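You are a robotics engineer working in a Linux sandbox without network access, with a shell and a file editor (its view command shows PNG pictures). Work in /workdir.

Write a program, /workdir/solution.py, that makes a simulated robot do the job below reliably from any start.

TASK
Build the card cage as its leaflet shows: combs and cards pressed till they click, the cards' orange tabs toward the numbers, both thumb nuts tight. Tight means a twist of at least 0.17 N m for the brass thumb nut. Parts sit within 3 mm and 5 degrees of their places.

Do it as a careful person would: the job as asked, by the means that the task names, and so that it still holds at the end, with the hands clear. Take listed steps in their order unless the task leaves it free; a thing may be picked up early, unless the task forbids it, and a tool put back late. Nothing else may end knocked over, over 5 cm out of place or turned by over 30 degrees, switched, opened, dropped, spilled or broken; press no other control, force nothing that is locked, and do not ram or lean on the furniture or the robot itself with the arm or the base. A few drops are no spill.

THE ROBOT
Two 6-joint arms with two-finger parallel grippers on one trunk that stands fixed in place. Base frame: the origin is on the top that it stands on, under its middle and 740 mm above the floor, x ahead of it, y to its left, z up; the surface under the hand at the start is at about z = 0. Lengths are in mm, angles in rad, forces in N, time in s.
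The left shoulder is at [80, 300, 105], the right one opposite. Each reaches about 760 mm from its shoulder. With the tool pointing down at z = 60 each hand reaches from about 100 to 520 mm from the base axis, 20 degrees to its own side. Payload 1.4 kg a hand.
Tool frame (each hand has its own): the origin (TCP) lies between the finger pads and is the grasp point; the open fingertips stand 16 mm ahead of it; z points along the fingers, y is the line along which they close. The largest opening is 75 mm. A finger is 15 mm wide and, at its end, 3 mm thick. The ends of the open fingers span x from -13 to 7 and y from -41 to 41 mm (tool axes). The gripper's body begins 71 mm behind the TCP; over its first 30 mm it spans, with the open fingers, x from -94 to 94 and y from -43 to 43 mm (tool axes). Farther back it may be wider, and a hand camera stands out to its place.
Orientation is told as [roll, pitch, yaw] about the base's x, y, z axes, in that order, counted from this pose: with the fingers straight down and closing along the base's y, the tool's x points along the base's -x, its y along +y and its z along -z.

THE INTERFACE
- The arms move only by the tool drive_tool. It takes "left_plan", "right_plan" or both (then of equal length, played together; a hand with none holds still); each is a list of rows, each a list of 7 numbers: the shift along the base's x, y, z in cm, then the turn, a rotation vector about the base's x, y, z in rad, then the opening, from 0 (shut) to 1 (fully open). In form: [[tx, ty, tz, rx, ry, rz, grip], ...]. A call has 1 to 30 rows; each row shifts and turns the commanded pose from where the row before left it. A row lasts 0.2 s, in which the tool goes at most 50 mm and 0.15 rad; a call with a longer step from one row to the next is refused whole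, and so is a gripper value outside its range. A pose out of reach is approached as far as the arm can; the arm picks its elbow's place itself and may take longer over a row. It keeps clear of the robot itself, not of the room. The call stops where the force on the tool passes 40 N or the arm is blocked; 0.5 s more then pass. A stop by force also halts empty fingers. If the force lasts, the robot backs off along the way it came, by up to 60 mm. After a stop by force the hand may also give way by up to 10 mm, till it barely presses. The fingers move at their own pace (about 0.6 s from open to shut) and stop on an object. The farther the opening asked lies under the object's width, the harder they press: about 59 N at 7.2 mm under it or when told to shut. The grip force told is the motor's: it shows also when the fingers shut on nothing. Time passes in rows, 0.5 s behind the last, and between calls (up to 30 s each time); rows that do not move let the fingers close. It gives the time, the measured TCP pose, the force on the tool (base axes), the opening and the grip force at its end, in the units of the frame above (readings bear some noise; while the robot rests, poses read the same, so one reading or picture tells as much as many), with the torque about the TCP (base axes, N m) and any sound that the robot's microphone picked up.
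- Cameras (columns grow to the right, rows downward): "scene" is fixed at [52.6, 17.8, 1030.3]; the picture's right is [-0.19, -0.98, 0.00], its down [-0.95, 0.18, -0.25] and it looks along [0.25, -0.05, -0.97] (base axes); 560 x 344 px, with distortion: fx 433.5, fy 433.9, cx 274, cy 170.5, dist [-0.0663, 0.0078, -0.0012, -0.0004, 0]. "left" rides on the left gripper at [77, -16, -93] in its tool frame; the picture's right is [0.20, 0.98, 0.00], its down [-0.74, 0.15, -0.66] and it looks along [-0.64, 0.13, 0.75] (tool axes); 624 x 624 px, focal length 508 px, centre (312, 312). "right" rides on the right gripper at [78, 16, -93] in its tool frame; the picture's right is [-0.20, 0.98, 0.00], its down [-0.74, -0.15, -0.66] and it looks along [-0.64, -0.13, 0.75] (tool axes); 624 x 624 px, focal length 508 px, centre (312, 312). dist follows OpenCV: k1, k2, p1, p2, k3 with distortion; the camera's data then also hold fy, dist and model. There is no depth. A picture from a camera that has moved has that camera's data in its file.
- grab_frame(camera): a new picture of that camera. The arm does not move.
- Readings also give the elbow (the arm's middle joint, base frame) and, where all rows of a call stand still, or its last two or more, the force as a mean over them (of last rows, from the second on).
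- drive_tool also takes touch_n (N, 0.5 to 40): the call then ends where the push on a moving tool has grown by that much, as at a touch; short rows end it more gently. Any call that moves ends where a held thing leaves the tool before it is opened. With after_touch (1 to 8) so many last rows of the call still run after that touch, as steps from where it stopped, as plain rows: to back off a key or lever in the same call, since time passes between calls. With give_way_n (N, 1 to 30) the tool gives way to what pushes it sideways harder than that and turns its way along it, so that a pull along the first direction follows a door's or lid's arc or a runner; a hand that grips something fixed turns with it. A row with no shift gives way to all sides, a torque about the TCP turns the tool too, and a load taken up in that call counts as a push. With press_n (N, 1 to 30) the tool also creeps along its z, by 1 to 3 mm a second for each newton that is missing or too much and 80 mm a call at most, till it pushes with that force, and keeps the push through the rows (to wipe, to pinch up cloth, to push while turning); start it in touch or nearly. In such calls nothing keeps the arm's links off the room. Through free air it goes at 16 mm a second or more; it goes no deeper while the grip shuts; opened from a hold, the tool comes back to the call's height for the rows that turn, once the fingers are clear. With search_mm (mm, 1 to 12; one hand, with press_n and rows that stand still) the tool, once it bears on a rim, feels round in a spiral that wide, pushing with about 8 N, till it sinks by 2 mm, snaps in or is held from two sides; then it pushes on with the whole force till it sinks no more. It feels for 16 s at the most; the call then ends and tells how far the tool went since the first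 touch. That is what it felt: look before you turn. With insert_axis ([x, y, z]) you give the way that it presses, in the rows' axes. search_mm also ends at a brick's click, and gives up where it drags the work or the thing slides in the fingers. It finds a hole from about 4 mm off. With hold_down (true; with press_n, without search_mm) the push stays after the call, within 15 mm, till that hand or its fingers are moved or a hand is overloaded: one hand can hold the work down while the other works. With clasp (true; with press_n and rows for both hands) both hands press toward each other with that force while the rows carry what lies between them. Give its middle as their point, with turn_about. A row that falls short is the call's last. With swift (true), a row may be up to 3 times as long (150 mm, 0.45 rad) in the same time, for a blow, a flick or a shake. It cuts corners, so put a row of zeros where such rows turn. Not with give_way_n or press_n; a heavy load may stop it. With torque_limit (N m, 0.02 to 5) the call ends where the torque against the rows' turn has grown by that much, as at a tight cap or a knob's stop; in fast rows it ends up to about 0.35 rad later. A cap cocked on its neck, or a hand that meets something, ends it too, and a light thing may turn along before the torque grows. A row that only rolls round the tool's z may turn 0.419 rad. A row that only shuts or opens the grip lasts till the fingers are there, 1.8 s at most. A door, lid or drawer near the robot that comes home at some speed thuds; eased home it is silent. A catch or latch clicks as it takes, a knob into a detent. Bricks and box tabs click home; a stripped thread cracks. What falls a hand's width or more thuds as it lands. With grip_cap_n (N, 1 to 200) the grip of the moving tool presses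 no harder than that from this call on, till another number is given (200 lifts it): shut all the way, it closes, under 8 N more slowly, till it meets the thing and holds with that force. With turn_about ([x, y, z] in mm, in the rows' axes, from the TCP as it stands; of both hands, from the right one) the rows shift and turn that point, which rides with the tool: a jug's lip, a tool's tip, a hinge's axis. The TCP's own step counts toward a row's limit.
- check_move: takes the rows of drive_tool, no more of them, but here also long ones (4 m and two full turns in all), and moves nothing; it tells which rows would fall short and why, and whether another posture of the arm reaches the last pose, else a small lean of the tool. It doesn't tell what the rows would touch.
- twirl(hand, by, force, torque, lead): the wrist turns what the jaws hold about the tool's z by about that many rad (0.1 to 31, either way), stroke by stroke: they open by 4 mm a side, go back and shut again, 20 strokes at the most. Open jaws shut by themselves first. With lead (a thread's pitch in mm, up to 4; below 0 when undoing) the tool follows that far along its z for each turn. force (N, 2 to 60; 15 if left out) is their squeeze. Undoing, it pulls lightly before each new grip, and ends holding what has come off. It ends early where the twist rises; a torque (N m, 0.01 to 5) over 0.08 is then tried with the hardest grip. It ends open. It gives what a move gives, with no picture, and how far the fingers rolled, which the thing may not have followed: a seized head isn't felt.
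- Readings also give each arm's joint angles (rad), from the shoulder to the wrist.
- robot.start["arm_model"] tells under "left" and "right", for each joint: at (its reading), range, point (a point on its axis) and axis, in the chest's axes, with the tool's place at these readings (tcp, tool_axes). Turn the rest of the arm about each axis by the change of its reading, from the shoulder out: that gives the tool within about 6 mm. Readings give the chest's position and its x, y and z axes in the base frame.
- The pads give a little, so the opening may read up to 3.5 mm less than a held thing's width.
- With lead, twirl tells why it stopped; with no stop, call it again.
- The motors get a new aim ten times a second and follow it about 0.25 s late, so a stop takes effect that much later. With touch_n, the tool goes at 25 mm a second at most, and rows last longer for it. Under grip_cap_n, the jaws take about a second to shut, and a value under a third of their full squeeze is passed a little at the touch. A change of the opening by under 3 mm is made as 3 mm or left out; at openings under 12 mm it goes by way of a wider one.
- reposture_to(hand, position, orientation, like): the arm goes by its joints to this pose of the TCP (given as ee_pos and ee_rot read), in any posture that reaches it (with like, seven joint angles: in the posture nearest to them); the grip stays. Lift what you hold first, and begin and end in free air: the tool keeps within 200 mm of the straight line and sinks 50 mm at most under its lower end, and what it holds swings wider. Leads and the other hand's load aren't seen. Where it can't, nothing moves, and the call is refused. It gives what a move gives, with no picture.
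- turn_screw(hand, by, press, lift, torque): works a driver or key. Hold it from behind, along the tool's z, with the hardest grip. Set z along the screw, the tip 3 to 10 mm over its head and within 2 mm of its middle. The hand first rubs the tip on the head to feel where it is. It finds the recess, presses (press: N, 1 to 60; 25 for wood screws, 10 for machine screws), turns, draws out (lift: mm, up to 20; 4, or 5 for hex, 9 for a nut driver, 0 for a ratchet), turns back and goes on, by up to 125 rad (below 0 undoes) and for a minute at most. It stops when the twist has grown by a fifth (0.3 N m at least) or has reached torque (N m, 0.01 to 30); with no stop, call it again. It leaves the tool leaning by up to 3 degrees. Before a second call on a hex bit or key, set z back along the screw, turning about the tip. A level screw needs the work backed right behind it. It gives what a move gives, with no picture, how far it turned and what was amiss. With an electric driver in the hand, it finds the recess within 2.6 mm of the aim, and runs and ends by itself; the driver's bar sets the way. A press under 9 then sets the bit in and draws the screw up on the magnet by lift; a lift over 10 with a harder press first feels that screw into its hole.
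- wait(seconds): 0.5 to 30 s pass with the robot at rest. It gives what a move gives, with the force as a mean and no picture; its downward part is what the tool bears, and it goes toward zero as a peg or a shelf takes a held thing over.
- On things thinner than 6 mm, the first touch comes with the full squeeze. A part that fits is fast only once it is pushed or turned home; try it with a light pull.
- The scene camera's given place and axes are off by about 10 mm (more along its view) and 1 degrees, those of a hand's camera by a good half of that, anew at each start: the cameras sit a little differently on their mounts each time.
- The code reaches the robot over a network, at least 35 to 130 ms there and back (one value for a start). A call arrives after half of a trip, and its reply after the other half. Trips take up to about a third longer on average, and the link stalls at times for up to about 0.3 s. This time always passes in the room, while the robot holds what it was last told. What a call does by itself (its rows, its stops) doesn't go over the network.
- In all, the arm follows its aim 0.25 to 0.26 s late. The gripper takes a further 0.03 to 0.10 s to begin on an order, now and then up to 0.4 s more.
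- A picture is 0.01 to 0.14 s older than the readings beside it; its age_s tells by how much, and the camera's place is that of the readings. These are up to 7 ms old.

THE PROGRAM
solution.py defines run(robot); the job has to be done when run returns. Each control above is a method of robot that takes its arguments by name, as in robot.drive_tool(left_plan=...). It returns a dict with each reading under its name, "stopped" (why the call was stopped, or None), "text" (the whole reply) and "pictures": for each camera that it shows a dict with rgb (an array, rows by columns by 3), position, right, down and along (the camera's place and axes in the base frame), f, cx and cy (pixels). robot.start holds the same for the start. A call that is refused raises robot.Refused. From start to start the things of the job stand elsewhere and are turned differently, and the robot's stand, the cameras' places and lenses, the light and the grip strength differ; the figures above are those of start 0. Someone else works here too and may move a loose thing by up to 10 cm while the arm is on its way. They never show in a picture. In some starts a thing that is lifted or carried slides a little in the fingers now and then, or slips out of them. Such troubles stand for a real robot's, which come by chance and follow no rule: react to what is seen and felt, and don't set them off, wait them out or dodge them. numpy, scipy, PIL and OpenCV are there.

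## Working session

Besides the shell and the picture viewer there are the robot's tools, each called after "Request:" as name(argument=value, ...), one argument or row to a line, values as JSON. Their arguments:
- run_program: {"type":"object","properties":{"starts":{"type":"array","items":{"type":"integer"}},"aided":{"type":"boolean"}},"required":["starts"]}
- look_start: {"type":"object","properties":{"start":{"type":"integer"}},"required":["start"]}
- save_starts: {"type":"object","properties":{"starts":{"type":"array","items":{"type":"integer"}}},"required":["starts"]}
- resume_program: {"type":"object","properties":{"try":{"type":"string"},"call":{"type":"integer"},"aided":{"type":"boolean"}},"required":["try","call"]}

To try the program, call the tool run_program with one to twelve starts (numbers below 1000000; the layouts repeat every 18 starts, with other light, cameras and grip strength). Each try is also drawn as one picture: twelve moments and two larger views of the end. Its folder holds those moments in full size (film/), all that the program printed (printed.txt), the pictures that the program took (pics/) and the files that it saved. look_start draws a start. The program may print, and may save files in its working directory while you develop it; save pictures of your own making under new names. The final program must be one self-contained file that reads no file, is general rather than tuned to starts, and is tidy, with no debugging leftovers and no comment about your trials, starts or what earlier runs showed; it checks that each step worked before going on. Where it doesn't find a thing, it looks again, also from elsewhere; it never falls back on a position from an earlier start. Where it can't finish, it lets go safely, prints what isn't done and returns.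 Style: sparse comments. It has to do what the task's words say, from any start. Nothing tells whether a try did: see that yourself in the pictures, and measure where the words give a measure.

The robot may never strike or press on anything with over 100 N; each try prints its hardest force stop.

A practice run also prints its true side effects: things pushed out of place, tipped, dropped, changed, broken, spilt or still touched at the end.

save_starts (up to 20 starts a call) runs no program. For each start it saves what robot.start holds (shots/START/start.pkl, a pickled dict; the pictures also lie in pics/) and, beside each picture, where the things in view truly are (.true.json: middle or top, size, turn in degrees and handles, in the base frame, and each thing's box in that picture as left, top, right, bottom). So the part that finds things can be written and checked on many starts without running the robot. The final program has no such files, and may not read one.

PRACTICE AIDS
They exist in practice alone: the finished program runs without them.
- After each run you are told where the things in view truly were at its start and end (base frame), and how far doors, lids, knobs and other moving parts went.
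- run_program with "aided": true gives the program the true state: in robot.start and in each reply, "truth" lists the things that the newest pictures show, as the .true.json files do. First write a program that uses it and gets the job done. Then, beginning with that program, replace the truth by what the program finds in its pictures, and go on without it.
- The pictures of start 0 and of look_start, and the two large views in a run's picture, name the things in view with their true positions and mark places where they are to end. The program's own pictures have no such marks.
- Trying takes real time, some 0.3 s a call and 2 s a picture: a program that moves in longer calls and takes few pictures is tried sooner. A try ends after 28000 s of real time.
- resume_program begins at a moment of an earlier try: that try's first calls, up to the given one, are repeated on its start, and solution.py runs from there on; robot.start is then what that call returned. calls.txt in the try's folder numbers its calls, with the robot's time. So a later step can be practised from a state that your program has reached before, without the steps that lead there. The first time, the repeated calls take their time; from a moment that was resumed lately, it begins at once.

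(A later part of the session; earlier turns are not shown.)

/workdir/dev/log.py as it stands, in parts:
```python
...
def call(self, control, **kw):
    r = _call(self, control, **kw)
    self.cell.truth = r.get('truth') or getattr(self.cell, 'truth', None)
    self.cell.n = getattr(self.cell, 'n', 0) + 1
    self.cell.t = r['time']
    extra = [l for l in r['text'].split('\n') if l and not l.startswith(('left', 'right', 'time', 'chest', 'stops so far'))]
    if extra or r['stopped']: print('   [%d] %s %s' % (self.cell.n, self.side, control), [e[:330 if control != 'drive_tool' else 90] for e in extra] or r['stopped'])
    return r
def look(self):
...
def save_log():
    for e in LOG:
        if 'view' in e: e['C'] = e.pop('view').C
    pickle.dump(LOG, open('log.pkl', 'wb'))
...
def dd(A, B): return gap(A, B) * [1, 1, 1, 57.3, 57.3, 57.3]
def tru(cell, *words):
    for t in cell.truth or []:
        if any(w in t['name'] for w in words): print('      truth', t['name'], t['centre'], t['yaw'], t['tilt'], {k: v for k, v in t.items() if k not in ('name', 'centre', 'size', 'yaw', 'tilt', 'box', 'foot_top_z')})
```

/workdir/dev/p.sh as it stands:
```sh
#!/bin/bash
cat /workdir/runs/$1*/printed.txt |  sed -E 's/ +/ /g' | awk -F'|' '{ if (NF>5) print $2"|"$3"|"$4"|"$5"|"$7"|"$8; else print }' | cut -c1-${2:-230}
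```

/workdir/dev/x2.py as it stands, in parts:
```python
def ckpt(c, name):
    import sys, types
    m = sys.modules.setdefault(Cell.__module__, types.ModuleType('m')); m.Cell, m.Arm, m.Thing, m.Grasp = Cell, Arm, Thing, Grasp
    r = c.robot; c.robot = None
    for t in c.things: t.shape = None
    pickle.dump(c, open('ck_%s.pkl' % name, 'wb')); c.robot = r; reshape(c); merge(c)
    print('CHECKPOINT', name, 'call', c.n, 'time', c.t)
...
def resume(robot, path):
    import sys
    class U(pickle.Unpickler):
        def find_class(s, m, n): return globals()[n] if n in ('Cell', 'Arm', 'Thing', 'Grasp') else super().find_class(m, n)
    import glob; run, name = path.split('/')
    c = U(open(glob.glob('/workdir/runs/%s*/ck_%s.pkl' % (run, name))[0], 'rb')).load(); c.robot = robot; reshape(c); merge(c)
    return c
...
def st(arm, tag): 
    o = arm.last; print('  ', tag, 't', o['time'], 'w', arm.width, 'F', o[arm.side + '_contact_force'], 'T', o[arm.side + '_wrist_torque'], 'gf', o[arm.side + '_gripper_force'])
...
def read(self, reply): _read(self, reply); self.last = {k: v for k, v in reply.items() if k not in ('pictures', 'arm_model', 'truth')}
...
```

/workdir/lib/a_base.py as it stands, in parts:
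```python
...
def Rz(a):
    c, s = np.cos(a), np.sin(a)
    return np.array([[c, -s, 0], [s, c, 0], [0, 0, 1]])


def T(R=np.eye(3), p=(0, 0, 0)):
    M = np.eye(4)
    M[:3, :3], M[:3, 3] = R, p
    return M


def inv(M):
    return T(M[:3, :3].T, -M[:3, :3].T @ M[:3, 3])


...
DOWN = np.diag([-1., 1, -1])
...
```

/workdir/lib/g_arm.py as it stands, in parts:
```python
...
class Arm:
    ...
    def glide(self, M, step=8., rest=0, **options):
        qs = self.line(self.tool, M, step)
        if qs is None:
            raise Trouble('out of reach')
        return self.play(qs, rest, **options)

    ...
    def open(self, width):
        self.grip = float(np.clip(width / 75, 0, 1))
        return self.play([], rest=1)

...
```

View /workdir/tmp/a.png

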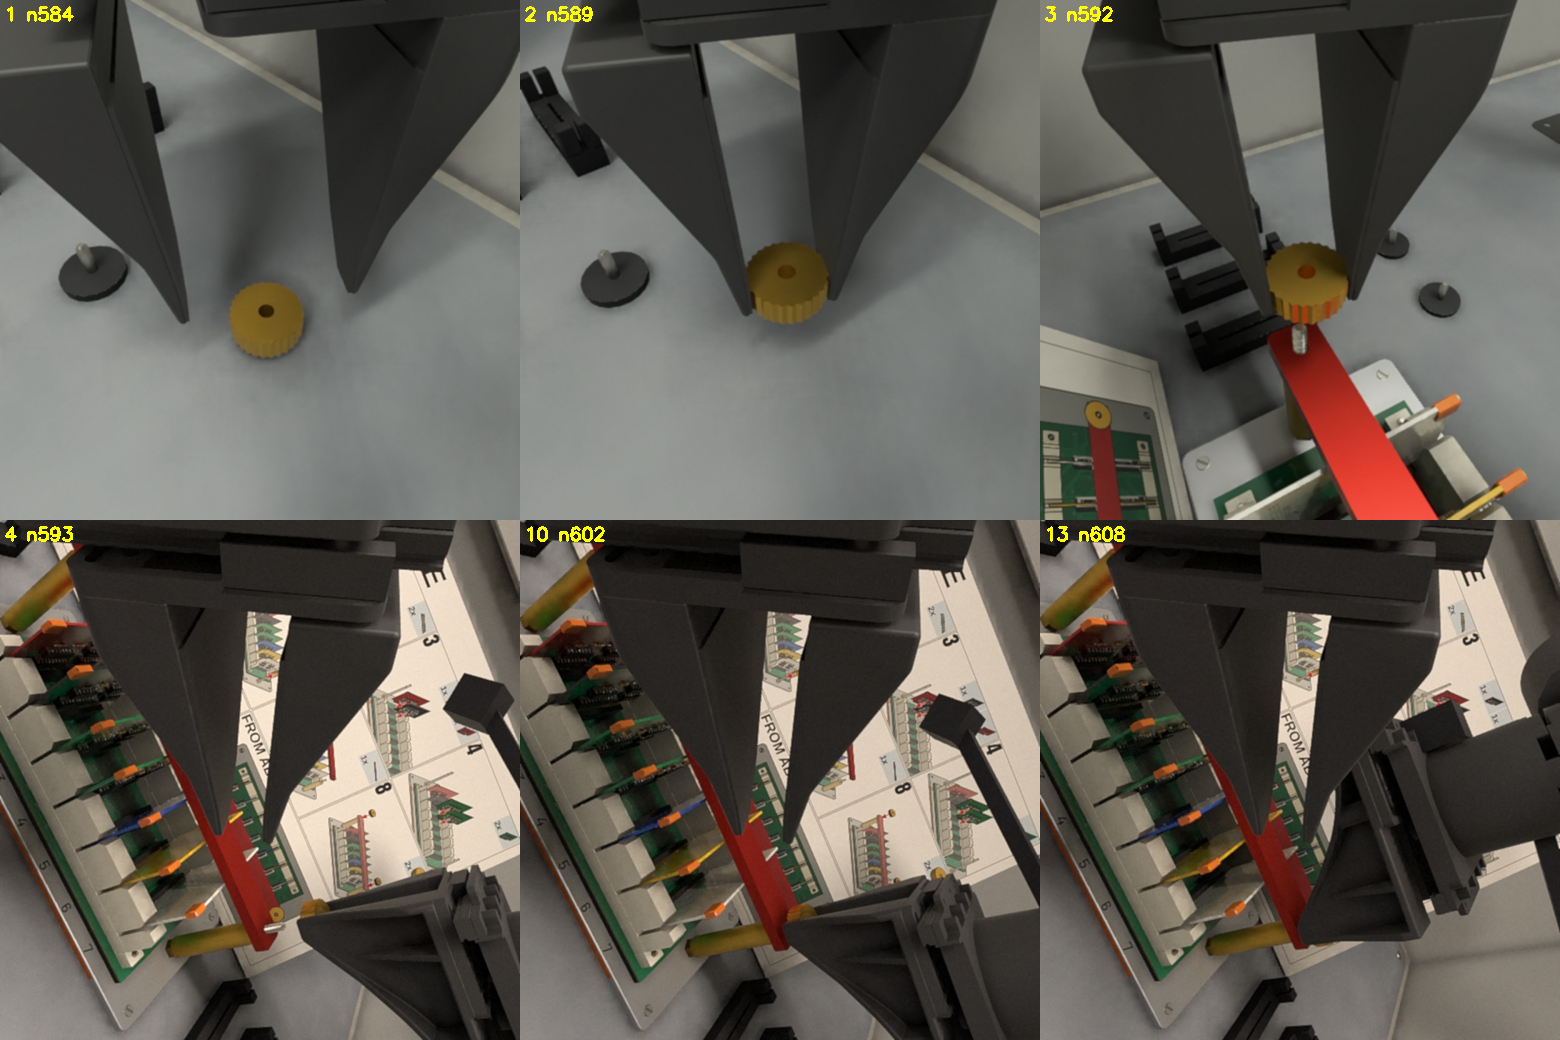

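```bash
cd /workdir
cat > dev/x1.py <<'E'
def run(robot):
    try:
        c = resume(robot, '018/nuton'); arm = c.arms[1]; arm.held = None
        for a in c.arms: a.read(robot.start)
        for k in range(3):
            r = arm.call('twirl', hand=arm.side, by=20, lead=1., force=15, torque=.25); st(arm, 'twirl'); print(arm.q, dd(inv(c.cage.M) @ arm.tool, T(DOWN))); print(r['text']); print([k for k in r])
            v = arm.look(); tru(c, 'brass', 'bar')
            if r['fingers rolled'] < 19: break
        ckpt(c, 'tight')
        arm.open(0); st(arm, 'shut')
        for k in range(8):
            arm.glide(arm.tool @ T(Rz(.02)), rest=3); st(arm, 'turn'); print(arm.q); v = arm.look(); tru(c, 'brass')
    finally: save_log()
E
./mk dev/log.py dev/x0.py dev/x2.py dev/x1.py
```

```text
(no output)
```

Request:
resume_program(
  try="018_start0",
  call=608,
  aided=true,
)

```text
start 0: the program ran to its end; ended at 831 s after 19 calls; force stops 0; side effects: cage nut0 is still touched; picture: runs/019_start0/film.png
truly, at the start (base frame, mm): spacer pillar middle [303.0, -270.0, 38.0], turned -90.0 degrees; spacer pillar middle [303.0, -325.0, 38.0], turned -90.0 degrees; locking bar middle [217.0, -104.0, 13.0], turned -90.0 degrees; guide comb middle [302.0, -95.0, 18.0], turned -85.0 degrees; guide comb middle [262.0, -112.0, 18.0], turned -90.0 degrees; power card middle [418.0, -391.0, 37.0], turned -90.0 degrees; processor card middle [418.0, 79.0, 37.0], turned -90.0 degrees; memory card middle [418.0, 169.0, 37.0], turned -90.0 degrees; memory card middle [418.0, -301.0, 37.0], turned -90.0 degrees; video card middle [288.0, 89.0, 37.0], turned -90.0 degrees; sound card middle [418.0, 124.0, 37.0], turned -90.0 degrees; port card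 middle [418.0, -346.0, 37.0], turned -90.0 degrees; brass thumb nut middle [240.0, -363.0, 7.0], turned 34.0 degrees; brass thumb nut middle [137.0, -63.0, 7.0], turned 86.0 degrees; scrap tray middle [398.0, 315.0, 11.0], turned -90.0 degrees; cooling fan middle [374.0, 530.0, 62.0], turned -90.0 degrees
truly, at the end (base frame, mm): spacer pillar middle [419.0, -234.0, 46.0], turned -82.0 degrees; spacer pillar middle [418.0, 13.0, 46.0], turned -45.0 degrees; locking bar middle [418.0, -110.0, 88.0], turned -90.0 degrees; guide comb middle [459.0, -110.0, 30.0], turned -90.0 degrees; guide comb middle [377.0, -110.0, 30.0], turned -90.0 degrees; power card middle [418.0, -27.0, 49.0], turned -90.0 degrees; processor card middle [418.0, -55.0, 54.0], turned -90.0 degrees; memory card middle [418.0, -83.0, 49.0], turned -90.0 degrees; memory card middle [418.0, -111.0, 49.0], turned -90.0 degrees; video card middle [419.0, -139.0, 49.0], turned -90.0 degrees; sound card middle [417.0, -167.0, 50.0], turned -90.0 degrees; port card middle [419.0, -195.0, 49.0], turned -90.0 degrees; brass thumb nut middle [418.0, -234.0, 95.0], turned 157.0 degrees; brass thumb nut middle [137.0, -63.0, 7.0], turned 86.0 degrees; leaflet middle [583.0, -101.0, 133.0], turned -93.0 degrees
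n force', 'left_wrist_torque', 'left_grip_width', 'left_gripper_force', 'left_joint angles', 'left_elbow', 'right_ee_pos', 'right_ee_rot', 'right_contact_force', 'right_mean force', 'right_wrist_torque', 'right_grip_width', 'right_gripper_force', 'right_joint angles', 'right_elbow', 'chest position', 'chest axes', 'stops so far', 'fingers rolled', 'strokes', 'truth', 'pictures']
      truth locking bar [418.0, -110.0, 88.0] -90.0 2 {}
      truth brass thumb nut [418.0, -234.0, 95.0] 166.0 0 {}
      truth brass thumb nut [137.0, -63.0, 7.0] 86.0 0 {}
CHECKPOINT tight call 604 time 819.0
   shut t 820.1 w 23.0 F [-0.7, 2.5, -0.2] T [-0.02, -0.11, 0.03] gf 59.2
   turn t 821.5 w 23.0 F [1.0, 0.9, 0.2] T [-0.08, -0.21, 0.04] gf 59.1
[ 0.05  0.39 -0.17  1.41 -0.01  1.64]
      truth brass thumb nut [418.0, -234.0, 95.0] 165.0 0 {}
      truth brass thumb nut [137.0, -63.0, 7.0] 86.0 0 {}
   turn t 822.9 w 23.0 F [0.4, 1.2, -0.8] T [-0.01, -0.06, 0.08] gf 59.3
[ 0.06  0.39 -0.17  1.41 -0.01  1.66]
      truth brass thumb nut [418.0, -234.0, 95.0] 164.0 0 {}
      truth brass thumb nut [137.0, -63.0, 7.0] 86.0 0 {}
   turn t 824.3 w 23.0 F [0.5, 0.0, 0.0] T [0.03, -0.03, 0.03] gf 59.4
[ 0.06  0.39 -0.16  1.41 -0.01  1.68]
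      truth brass thumb nut [418.0, -234.0, 95.0] 163.0 0 {}
      truth brass thumb nut [137.0, -63.0, 7.0] 86.0 0 {}
   turn t 825.7 w 23.0 F [-2.6, 0.4, 0.2] T [-0.05, -0.07, 0.07] gf 59.1
[ 0.06  0.39 -0.16  1.41 -0.01  1.7 ]
      truth brass thumb nut [418.0, -234.0, 95.0] 161.0 0 {}
      truth brass thumb nut [137.0, -63.0, 7.0] 86.0 0 {}
   turn t 827.1 w 23.0 F [0.2, 2.4, 0.1] T [-0.06, -0.1, 0.04] gf 59.3
[ 0.06  0.38 -0.15  1.41 -0.01  1.72]
      truth brass thumb nut [418.0, -234.0, 95.0] 160.0 0 {}
      truth brass thumb nut [137.0, -63.0, 7.0] 86.0 0 {}
   turn t 828.6 w 23.0 F [-0.5, 1.1, 0.6] T [0.0, -0.11, 0.05] gf 59.1
[ 0.06  0.37 -0.14  1.41 -0.01  1.75]
      truth brass thumb nut [418.0, -234.0, 95.0] 159.0 0 {}
      truth brass thumb nut [137.0, -63.0, 7.0] 86.0 0 {}
   turn t 830.0 w 23.0 F [-1.0, 1.6, 0.4] T [-0.02, -0.17, 0.04] gf 59.0
[ 0.06  0.38 -0.15  1.41 -0.01  1.76]
      truth brass thumb nut [418.0, -234.0, 95.0] 158.0 0 {}
      truth brass thumb nut [137.0, -63.0, 7.0] 86.0 0 {}
   turn t 831.4 w 23.0 F [1.5, 1.4, 0.4] T [-0.03, 0.01, 0.02] gf 58.9
[ 0.06  0.37 -0.13  1.4  -0.01  1.79]
      truth brass thumb nut [418.0, -234.0, 95.0] 157.0 0 {}
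      truth brass thumb nut [137.0, -63.0, 7.0] 86.0 0 {}
```

```bash
cd /workdir && dev/p.sh 019 600 | grep -vE "137.0, -63|^left|^chest"
```

```text
 [603] right twirl ['fingers rolled: 15.533', 'strokes: 6']
 twirl t 819.0 w 56.5 F [0.7, 0.7, -0.1] T [-0.01, -0.02, 0.0] gf 0.1
[ 0.06 0.39 -0.17 1.41 -0.01 1.63] [ 0.27 -126.98 101.1 -1.4 -0.33 -90.93]
time: 819.0
right_ee_pos: [418.3, -237.2, 113.1]
right_ee_rot: [-0.061, -0.01, -1.572]
right_contact_force: [0.7, 0.7, -0.1]
right_mean force: [0.68, 0.35, -0.81]
right_wrist_torque: [-0.01, -0.02, 0.0]
right_grip_width: 56.5
right_gripper_force: 0.1
right_joint angles: [0.056, 0.394, 0.0, 1.398, 1.41, 1.578, 1.628]
right_elbow: [181.1, -293.0, 349.0]
stops so far: 1, the hardest at 49 N
fingers rolled: 15.533
strokes: 6
['stopped', 'text', 'time', 'left_ee_pos', 'left_ee_rot', 'left_contact_force', 'left_mean force', 'left_wrist_torque', 'left_grip_width', 'left_gripper_force', 'left_joint angles', 'left_elbow', 'right_ee_pos', 'right_ee_rot', 'right_contact_force', 'right_mean force', 'right_wrist_torque', 'right_grip_width', 'right_gripper_force', 'right_joint angles', 'right_elbow', 'chest position', 'chest axes', 'stops so far', 'fingers rolled', 'strokes', 'truth', 'pictures']
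 truth locking bar [418.0, -110.0, 88.0] -90.0 2 {}
 truth brass thumb nut [418.0, -234.0, 95.0] 166.0 0 {}
CHECKPOINT tight call 604 time 819.0
 shut t 820.1 w 23.0 F [-0.7, 2.5, -0.2] T [-0.02, -0.11, 0.03] gf 59.2
 turn t 821.5 w 23.0 F [1.0, 0.9, 0.2] T [-0.08, -0.21, 0.04] gf 59.1
[ 0.05 0.39 -0.17 1.41 -0.01 1.64]
 truth brass thumb nut [418.0, -234.0, 95.0] 165.0 0 {}
 turn t 822.9 w 23.0 F [0.4, 1.2, -0.8] T [-0.01, -0.06, 0.08] gf 59.3
[ 0.06 0.39 -0.17 1.41 -0.01 1.66]
 truth brass thumb nut [418.0, -234.0, 95.0] 164.0 0 {}
 turn t 824.3 w 23.0 F [0.5, 0.0, 0.0] T [0.03, -0.03, 0.03] gf 59.4
[ 0.06 0.39 -0.16 1.41 -0.01 1.68]
 truth brass thumb nut [418.0, -234.0, 95.0] 163.0 0 {}
 turn t 825.7 w 23.0 F [-2.6, 0.4, 0.2] T [-0.05, -0.07, 0.07] gf 59.1
[ 0.06 0.39 -0.16 1.41 -0.01 1.7 ]
 truth brass thumb nut [418.0, -234.0, 95.0] 161.0 0 {}
 turn t 827.1 w 23.0 F [0.2, 2.4, 0.1] T [-0.06, -0.1, 0.04] gf 59.3
[ 0.06 0.38 -0.15 1.41 -0.01 1.72]
 truth brass thumb nut [418.0, -234.0, 95.0] 160.0 0 {}
 turn t 828.6 w 23.0 F [-0.5, 1.1, 0.6] T [0.0, -0.11, 0.05] gf 59.1
[ 0.06 0.37 -0.14 1.41 -0.01 1.75]
 truth brass thumb nut [418.0, -234.0, 95.0] 159.0 0 {}
 turn t 830.0 w 23.0 F [-1.0, 1.6, 0.4] T [-0.02, -0.17, 0.04] gf 59.0
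[ 0.06 0.38 -0.15 1.41 -0.01 1.76]
 truth brass thumb nut [418.0, -234.0, 95.0] 158.0 0 {}
 turn t 831.4 w 23.0 F [1.5, 1.4, 0.4] T [-0.03, 0.01, 0.02] gf 58.9
[ 0.06 0.37 -0.13 1.4 -0.01 1.79]
 truth brass thumb nut [418.0, -234.0, 95.0] 157.0 0 {}
```

```bash
cd /workdir; ls; ls lib dev runs; wc -l lib/* dev/*
```

```text
__pycache__
dev
lib
mk
pics
runs
shots
solution.py
start0
tmp
dev:
arm0.py
ba0.py
col0.py
dv.py
e1.py
e2.py
e3.py
e4.py
kin.py
kin0.py
log.py
mod0.py
p.sh
plot.py
refine.py
sh.py
show.py
t1.py
t10.py
t11.py
t12.py
t2.py
t3.py
t4.py
t5.py
t6.py
t7.py
t8.py
t9.py
vis.py
x0.py
x1.py
x2.py
zoom.py

lib:
a_base.py
b_colours.py
c_shape.py
d_parts.py
e_vision.py
g_arm.py
h_cell.py
i_grasp.py

runs:
002_start0
003_start0
004_start5
005_start5
006_start0
006_start1
007_start0
008_start0
009_start0
010_start0
011_start0
012_start0
013_start0
014_start0
015_start0
016_start0
017_start0
018_start0
019_start0
   131 lib/a_base.py
    38 lib/b_colours.py
    59 lib/c_shape.py
   105 lib/d_parts.py
   154 lib/e_vision.py
   215 lib/g_arm.py
    86 lib/h_cell.py
    48 lib/i_grasp.py
    38 dev/arm0.py
    30 dev/ba0.py
    13 dev/col0.py
    58 dev/dv.py
    10 dev/e1.py
    36 dev/e2.py
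    26 dev/e3.py
    21 dev/e4.py
    44 dev/kin.py
    17 dev/kin0.py
    41 dev/log.py
     5 dev/mod0.py
     2 dev/p.sh
    20 dev/plot.py
    44 dev/refine.py
    21 dev/sh.py
    15 dev/show.py
    23 dev/t1.py
    11 dev/t10.py
    16 dev/t11.py
    15 dev/t12.py
    28 dev/t2.py
    17 dev/t3.py
    22 dev/t4.py
    41 dev/t5.py
    65 dev/t6.py
    33 dev/t7.py
    20 dev/t8.py
    35 dev/t9.py
   166 dev/vis.py
    33 dev/x0.py
    13 dev/x1.py
   175 dev/x2.py
    11 dev/zoom.py
  2001 total
```

```bash
cd /workdir; cat lib/a_base.py lib/b_colours.py lib/c_shape.py lib/d_parts.py
```

```text
"""Builds the card cage: two combs, seven cards, two pillars, the bar and two thumb nuts."""
import itertools

import cv2
import numpy as np
from scipy.optimize import linear_sum_assignment
from scipy.spatial import ConvexHull
from scipy.spatial.transform import Rotation

PI = np.pi
UP = np.array([0., 0., 1.])
RNG = np.random.default_rng(1)


class Trouble(Exception):
    """A step did not work out."""


# ---------------------------------------------------------------- geometry

def Rx(a):
    c, s = np.cos(a), np.sin(a)
    return np.array([[1, 0, 0], [0, c, -s], [0, s, c]])


def Ry(a):
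    c, s = np.cos(a), np.sin(a)
    return np.array([[c, 0, s], [0, 1, 0], [-s, 0, c]])


def Rz(a):
    c, s = np.cos(a), np.sin(a)
    return np.array([[c, -s, 0], [s, c, 0], [0, 0, 1]])


def T(R=np.eye(3), p=(0, 0, 0)):
    M = np.eye(4)
    M[:3, :3], M[:3, 3] = R, p
    return M


def inv(M):
    return T(M[:3, :3].T, -M[:3, :3].T @ M[:3, 3])


def at(M, X):
    return np.asarray(X, float) @ M[:3, :3].T + M[:3, 3]


def moved(M, d):
    return T(M[:3, :3], M[:3, 3] + d)


def rotv(w):
    return Rotation.from_rotvec(w).as_matrix()


def nudge(M, d):
    """M shifted by d[:3] and turned about its own origin by d[3:]."""
    return T(rotv(d[3:]) @ M[:3, :3], M[:3, 3] + d[:3])


def gap(A, B):
    """The nudge that takes B to A."""
    return np.r_[A[:3, 3] - B[:3, 3], Rotation.from_matrix(A[:3, :3] @ B[:3, :3].T).as_rotvec()]


def norm(v):
    return np.linalg.norm(v, axis=-1)


def unit(v):
    return v / (norm(v)[..., None] + 1e-12)


def ramp(x, a, b):
    return np.clip((x - a) / (b - a), 0, 1)


def spread(mm, rad):
    return np.diag(np.r_[np.ones(3) * mm, np.ones(3) * rad] ** 2)


# ---------------------------------------------------------------- kinematics

SIGN = {'left': 1, 'right': -1}
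DOWN = np.diag([-1., 1, -1])
FLANGE, TCP = Ry(PI / 2), np.array([166.3, 0, -44])
LOW = np.array([-2.5, -1.535, -1.535, -1.535, -1.535, -2.059])
HIGH = np.array([2.5, 2.059, 1.483, 1.535, 1.535, 2.059])


def chain(side, q):
    """The places of shoulder, elbow, forearm root and both wrist joints, and the tool's pose."""
    R = Rz(q[0])
    shoulder = np.array([60, 300 * SIGN[side], 105.]) + 20 * R[:, 0]
    R = R @ Ry(q[1])
    elbow = shoulder + 264 * R[:, 2]
    R = R @ Ry(q[2])
    root = elbow + R @ [40, 0, 60]
    wrist = root + 205 * R[:, 0]
    R = R @ Ry(q[3])
    swivel = wrist + 74 * R[:, 0]
    R = R @ Rz(q[4]) @ Rx(q[5])
    return np.array([shoulder, elbow, root, wrist, swivel]), T(R @ FLANGE, swivel + R @ TCP)


def fk(side, q):
    return chain(side, q)[1]


def ik(side, M):
    """Joint angles for a tool pose; NaN where it is out of reach."""
    R = M[:3, :3] @ FLANGE.T
    w = M[:3, 3] - R @ TCP - [60, 300 * SIGN[side], 105.]
    q1 = np.arctan2(w[1], w[0])
    Q = Rz(-q1) @ R
    pitch = np.arctan2(-Q[2, 0], Q[0, 0])
    r, z = np.hypot(w[0], w[1]) - 20 - 74 * np.cos(pitch), w[2] + 74 * np.sin(pitch)
    upper, fore, d = 264., np.hypot(245, 60), np.hypot(r, z)
    if not 60 < d < upper + fore - 5:
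        return np.full(6, np.nan)
    q2 = np.arctan2(r, z) - np.arccos((upper ** 2 + d ** 2 - fore ** 2) / (2 * upper * d))
    q3 = PI / 2 + np.arctan2(60, 245) - np.arccos((upper ** 2 + fore ** 2 - d ** 2) / (2 * upper * fore))
    return np.array([q1, q2, q3, pitch - q2 - q3, np.arcsin(np.clip(Q[1, 0], -1, 1)), np.arctan2(-Q[1, 2], Q[1, 1])])


def leeway(q):
    """How far joint angles stay from their limits."""
    return -1. if np.isnan(q).any() else min(np.min(q - LOW), np.min(HIGH - q))

# ---------------------------------------------------------------- colours

# Per colour, with the table top as grey of brightness 1: hue and its tolerance in degrees,
# then the ramps (from, to) of saturation and of brightness that rise into it and fall out of it.
PALETTE = {
    'other': (0, 999, (-2, -1, 8, 9), (-2, -1, 8, 9)),
    'green': (145, 35, (.1, .22, 8, 9), (.05, .12, 8, 9)),
    'black': (0, 999, (-2, -1, .2, .35), (-2, -1, .55, .75)),
    'grey': (0, 999, (-2, -1, .1, .18), (.35, .55, 8, 9)),
    'cream': (42, 45, (.03, .06, .24, .32), (.35, .5, 8, 9)),
    'paper': (42, 60, (.0, .04, .2, .3), (.9, 1.2, 8, 9)),
    'white': (0, 999, (-2, -1, .15, .25), (.7, 1., 8, 9)),
    'brass': (42, 18, (.16, .3, 8, 9), (.15, .3, 8, 9)),
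    'orange': (25, 14, (.4, .55, 8, 9), (.3, .45, 8, 9)),
    'red': (2, 16, (.35, .55, 8, 9), (.1, .2, 8, 9)),
    'yellow': (46, 14, (.45, .6, 8, 9), (.15, .3, 8, 9)),
    'blue': (222, 25, (.15, .3, 8, 9), (.1, .2, 8, 9)),
}
CODE = {name: k for k, name in enumerate(PALETTE)}
HIDDEN, NOTHING = -2, -1


def tone(rgb):
    """Hue, saturation and brightness."""
    r, g, b = rgb[..., 0], rgb[..., 1], rgb[..., 2]
    value = (r + g + b) / 3
    x, y = r - (g + b) / 2, (g - b) * .866
    return np.degrees(np.arctan2(y, x)), np.hypot(x, y) / (value + .05) * 2 / 3, value


def likeness(code, tones):
    hue, tolerance, *ramps = list(PALETTE.values())[code]
    like = ramp(np.abs((tones[0] - hue + 180) % 360 - 180), tolerance * 1.2, tolerance * .7)
    for x, (a, b, c, d) in zip(tones[1:], ramps):
        like = like * ramp(x, a, b) * ramp(x, d, c)
    return like


# ---------------------------------------------------------------- shapes

def box(x, y, z):
    return np.array(list(itertools.product(x, y, z)), float)


def rod(x, y, r, z, n=24):
    turns = (np.arange(n) + .5) * 2 * PI / n
    return np.array([[x + r * np.cos(a), y + r * np.sin(a), h] for a in turns for h in z])


def hole(x, y, z, r, colour, n=10):
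    """Outline points of a dark hole in a face that looks up (z above 0) or down."""
    turns = np.arange(n) * 2 * PI / n
    return [[x + r * c, y + r * s, z, -s, c, 0, 0, 0, 1 if z > 0 else -1, -c, -s, 0, CODE[colour], CODE['other']]
            for c, s in zip(np.cos(turns), np.sin(turns))]


class Shape:
    """Convex solids (corners, colour), points along their edges, and boxes that enclose them."""

    def __init__(self, solids, marks=(), step=3., bulk=None):
        self.solids = solids
        self.corners = np.vstack([V for V, _ in solids])
        self.low, self.high = self.corners.min(0), self.corners.max(0)
        self.middle = (self.low + self.high) / 2
        self.bulk = [(T(p=(V.min(0) + V.max(0)) / 2), np.ptp(V, axis=0) / 2) for V in bulk or [self.corners]]
        self.parts, rows = [], list(marks)
        for V, colour in solids:
            hull, code = ConvexHull(V), CODE.get(colour, HIDDEN)
            self.parts.append((np.unique(hull.equations.round(5), axis=0), code, V.mean(0), norm(V - V.mean(0)).max()))
            for i, k in np.ndindex(hull.neighbors.shape if colour not in (None, 'grey') else (0, 0)):
                n1, n2 = hull.equations[[i, hull.neighbors[i, k]], :3]
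                if hull.neighbors[i, k] > i and n1 @ n2 < .9995:
                    a, b = V[np.delete(hull.simplices[i], k)]
                    n = max(1, int(norm(b - a) / step))
                    rows += [[*(a + (b - a) * (m + .5) / n), *unit(b - a), *n1, *n2, code, NOTHING] for m in range(n)]
        rows = np.array(rows).reshape(-1, 14)
        self.P, self.tangent, self.n1, self.n2 = (rows[:, k:k + 3] for k in (0, 3, 6, 9))
        self.inside, self.outside = rows[:, 12].astype(int), rows[:, 13].astype(int)
        grid = [np.linspace(a, b, int((b - a) / 7) + 2) for a, b in zip(self.low, self.high)]
        rim = box(*grid)
        rim = rim[((rim == self.low) | (rim == self.high)).sum(1) >= 2]
        self.balls = np.c_[rim, np.zeros(len(rim))]

    def cast(self, eye, D):
        """Distance along each ray to the first solid, and that solid's colour."""
        far, colour = np.full(len(D), np.inf), np.full(len(D), NOTHING)
        for E, code, centre, radius in self.parts:
            near = np.nonzero((centre - eye) @ (centre - eye) - (D @ (centre - eye)) ** 2 < radius ** 2)[0]
            if len(near):
                rate = D[near] @ E[:, :3].T
                t = -(E[:, :3] @ eye + E[:, 3]) / np.where(np.abs(rate) < 1e-9, 1e-9, rate)
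                enter, leave = np.where(rate < 0, t, 0).max(1), np.where(rate >= 0, t, np.inf).min(1)
                hit = (enter < leave) & (enter < far[near])
                far[near[hit]], colour[near[hit]] = enter[hit], code
        return far, colour


# The cage's frame lies on its board, with slot 1 toward +y and the numbers toward -x.
# A part's frame lies at the middle of its underside and is turned as in the finished cage.
BOARD, PITCH, PIN_X, PIN_Y, STUD_Y, STUD_TOP = 11.6, 28., 41., 101., 124., 86.
CARDS = ['red', 'black', 'green', 'green', 'blue', 'yellow', 'white']


def cage_shape():
    sockets = [box((-33.2, 25.3), (k * PITCH - 4.4, k * PITCH + 4.4), (0, 12)) for k in range(-3, 4)]
    pins = [rod(x, y, 1.6, (0, 11), 4) for x in (PIN_X, -PIN_X) for y in (PIN_Y, -PIN_Y)]
    studs = [rod(0, y, r, z, 8) for y in (STUD_Y, -STUD_Y) for r, z in ((2.2, (0, STUD_TOP)), (6, (-6, 0)))]
    board, spacer = (box((-51.8, 51.8), (-111.9, 111.9), z) for z in ((-1.06, 0), (-6, -1.06)))
    plate = box((-62, 62), (-138, 138), (-BOARD, -6))
    solids = [(board, 'green'), (plate, 'grey')] + [(V, 'black') for V in [spacer] + sockets]
    return Shape(solids + [(V, None) for V in pins + studs], step=4,
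                 bulk=[plate, np.vstack([board, spacer]), np.vstack(sockets)] + pins + studs)


def comb_shape():
    solids = [box((-6, 6), (-106.1, 106.1), (0, 8.1))]
    slits = [-97.3] + [k * PITCH for k in range(-3, 4)] + [97.3]
    for a, b in zip(slits, slits[1:]):
        solids.append(np.vstack([box((-6, 6), (a + 1.2, b - 1.2), (8, 31.1)), box((-6, 6), (a + 3.8, b - 3.8), [35.2])]))
    holes = hole(0, PIN_Y, 8.1, 1.9, 'cream') + hole(0, -PIN_Y, 8.1, 1.9, 'cream')
    return Shape([(V, 'cream') for V in solids], holes, 2.5)


def card_solids(colour):
    return [(box((-43.7, 43.7), (-.8, .8), (7.3, 63)), colour), (box((-30, 22), (-.8, .8), (0, 7.3)), 'other'),
            (box((-43.8, -34.2), (-2, 2), (55, 63.1)), 'orange'), (box((-30, 30), (-3.5, -.8), (14, 44)), None)]


def holder_solids():
    return [(box((-37.7, 37.7), (-8.7, 8.7), (-5, 7)), 'black'), (box((-37.7, -28), (-8.7, 8.7), (7, 20)), 'black'),
            (box((28, 37.7), (-8.7, 8.7), (7, 20)), 'black')]


def bar_shape():
    V = np.vstack([box((-10, 10), (-132, 132), (0, 8.2)), box((-8, 8), (-134.1, 134.1), (0, 8.2))])
    return Shape([(V, 'red')], hole(0, STUD_Y, 8.2, 2.7, 'red') + hole(0, -STUD_Y, 8.2, 2.7, 'red'))


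def finger_solids():
    """The finger on the tool's +y side, its pad at y = 0."""
    levels = [box(x, y, [z]) for x, y, z in (((-6, 7.1), (-.3, 2.7), 16), ((-28.9, 7.1), (0, 7.5), -10.5),
                                             ((-51, 7.1), (2.3, 17.7), -35), ((-82, 7.1), (3, 30), -60))]
    return [(np.vstack(pair), None) for pair in zip(levels, levels[1:])]


def finger_outline(width):
    """The edges of both fingers that the hand's camera sees against the background."""
    corners = np.array([[-50.95, 2.31, -35], [-6.05, -.29, 14.98], [7.11, -.29, 16], [7.11, 2.74, 16],
                        [7.05, 7.5, -10.54], [7.1, 17.66, -35]]) + [0, width / 2, 0]
    outward = np.array([[0, -1, 0], [0, -1, 0], [0, 0, 1], [0, 1, 0], [0, 1, 0]])
    marks = [[*(a + (b - a) * (k + 1) / (n + 1)) * flip, *unit(b - a) * flip, .64, 0, -.75, *out * flip, CODE['black'], 0]
             for flip in ([1, 1, 1], [1, -1, 1])
             for a, b, out, n in zip(corners, corners[1:], outward, (40, 5, 2, 12, 24)) for k in range(n)]
    return Shape([(box((-1, 1), (-1, 1), (-1, 1)), None)], marks)


CAGE, COMB, BAR = cage_shape(), comb_shape(), bar_shape()
CARD = {colour: Shape(card_solids(colour), step=2) for colour in CARDS}
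HOLDER = Shape(holder_solids())
PILLAR = Shape([(rod(0, 0, 7.45, (0, 68.3)), 'brass')], hole(0, 0, 68.3, 2.5, 'brass'), 2)
PEG = Shape([(rod(0, 0, 12.9, (-4, 0)), 'black'), (rod(0, 0, 2, (0, 30), 4), None)],
            bulk=[box((-12, 12), (-12, 12), (-4, 0)), box((-2, 2), (-2, 2), (0, 30))])
NUT = Shape([(rod(0, 0, 12.4, (0, 13), 36), 'brass')], hole(0, 0, 13, 2.45, 'brass'), 2)
LEAFLET = Shape([(np.array([[x, y, z] for y in (-210, 210) for x, z in ((-96, 0), (96, 0), (0, 265))]), 'paper')], step=8)
LEAFLET.bulk = [(T(Ry(s * .348), [-s * 29, 0, 126]), np.array([20, 210, 141.])) for s in (1, -1)]
FINGER = Shape(finger_solids())
PALM = Shape([(box((-100, 8), (-80, 80), (-90, -60)), None)])
MIRROR = np.diag([1., -1, 1, 1])


def hand_covers(tool, width):
    apart = T(p=[0, width / 2, 0])
    return [(FINGER, tool @ apart), (FINGER, tool @ MIRROR @ apart), (PALM, tool)]


def finger_balls():
    balls = []
    for z in (14.5, 11, 7, 3, -2, -8, -15, -23, -33, -45, -59):
        r = np.interp(-z, (-16, 10.5, 35, 60), (1.5, 3.8, 8.9, 15))
        back = np.interp(-z, (-16, 35, 71), (-6, -51, -94))
        balls += [[x, r, z, r] for x in np.linspace(7.1 - r, back + r, int((7 - back) / (1.6 * r + 1.5)) + 1)]
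    return np.array(balls)


FINGER_BALLS = finger_balls()
HAND_BALLS = np.array([[x, y, -82, 15] for x in (-80, -56, -32, -8) for y in (-36, -12, 12, 36)]
                      + [[-44, 0, z, 34] for z in (-110, -135, -160)] + [[-78, 0, -108, 20]]
                      + [[x, 0, -122 + x / 4, 13] for x in (-5, 15, 35, 55)] + [[84, 0, -101, 36]], float)


class Thing:
    """Something in the room; `seat` is the cage-frame pose that a part is to end in."""

    def __init__(self, name, shape, M, kind=None):
        self.name, self.shape, self.M, self.kind = name, shape, M, kind
        self.seat, self.stand, self.done = None, None, False

    @property
    def centre(self):
        return at(self.M, self.shape.middle)
```

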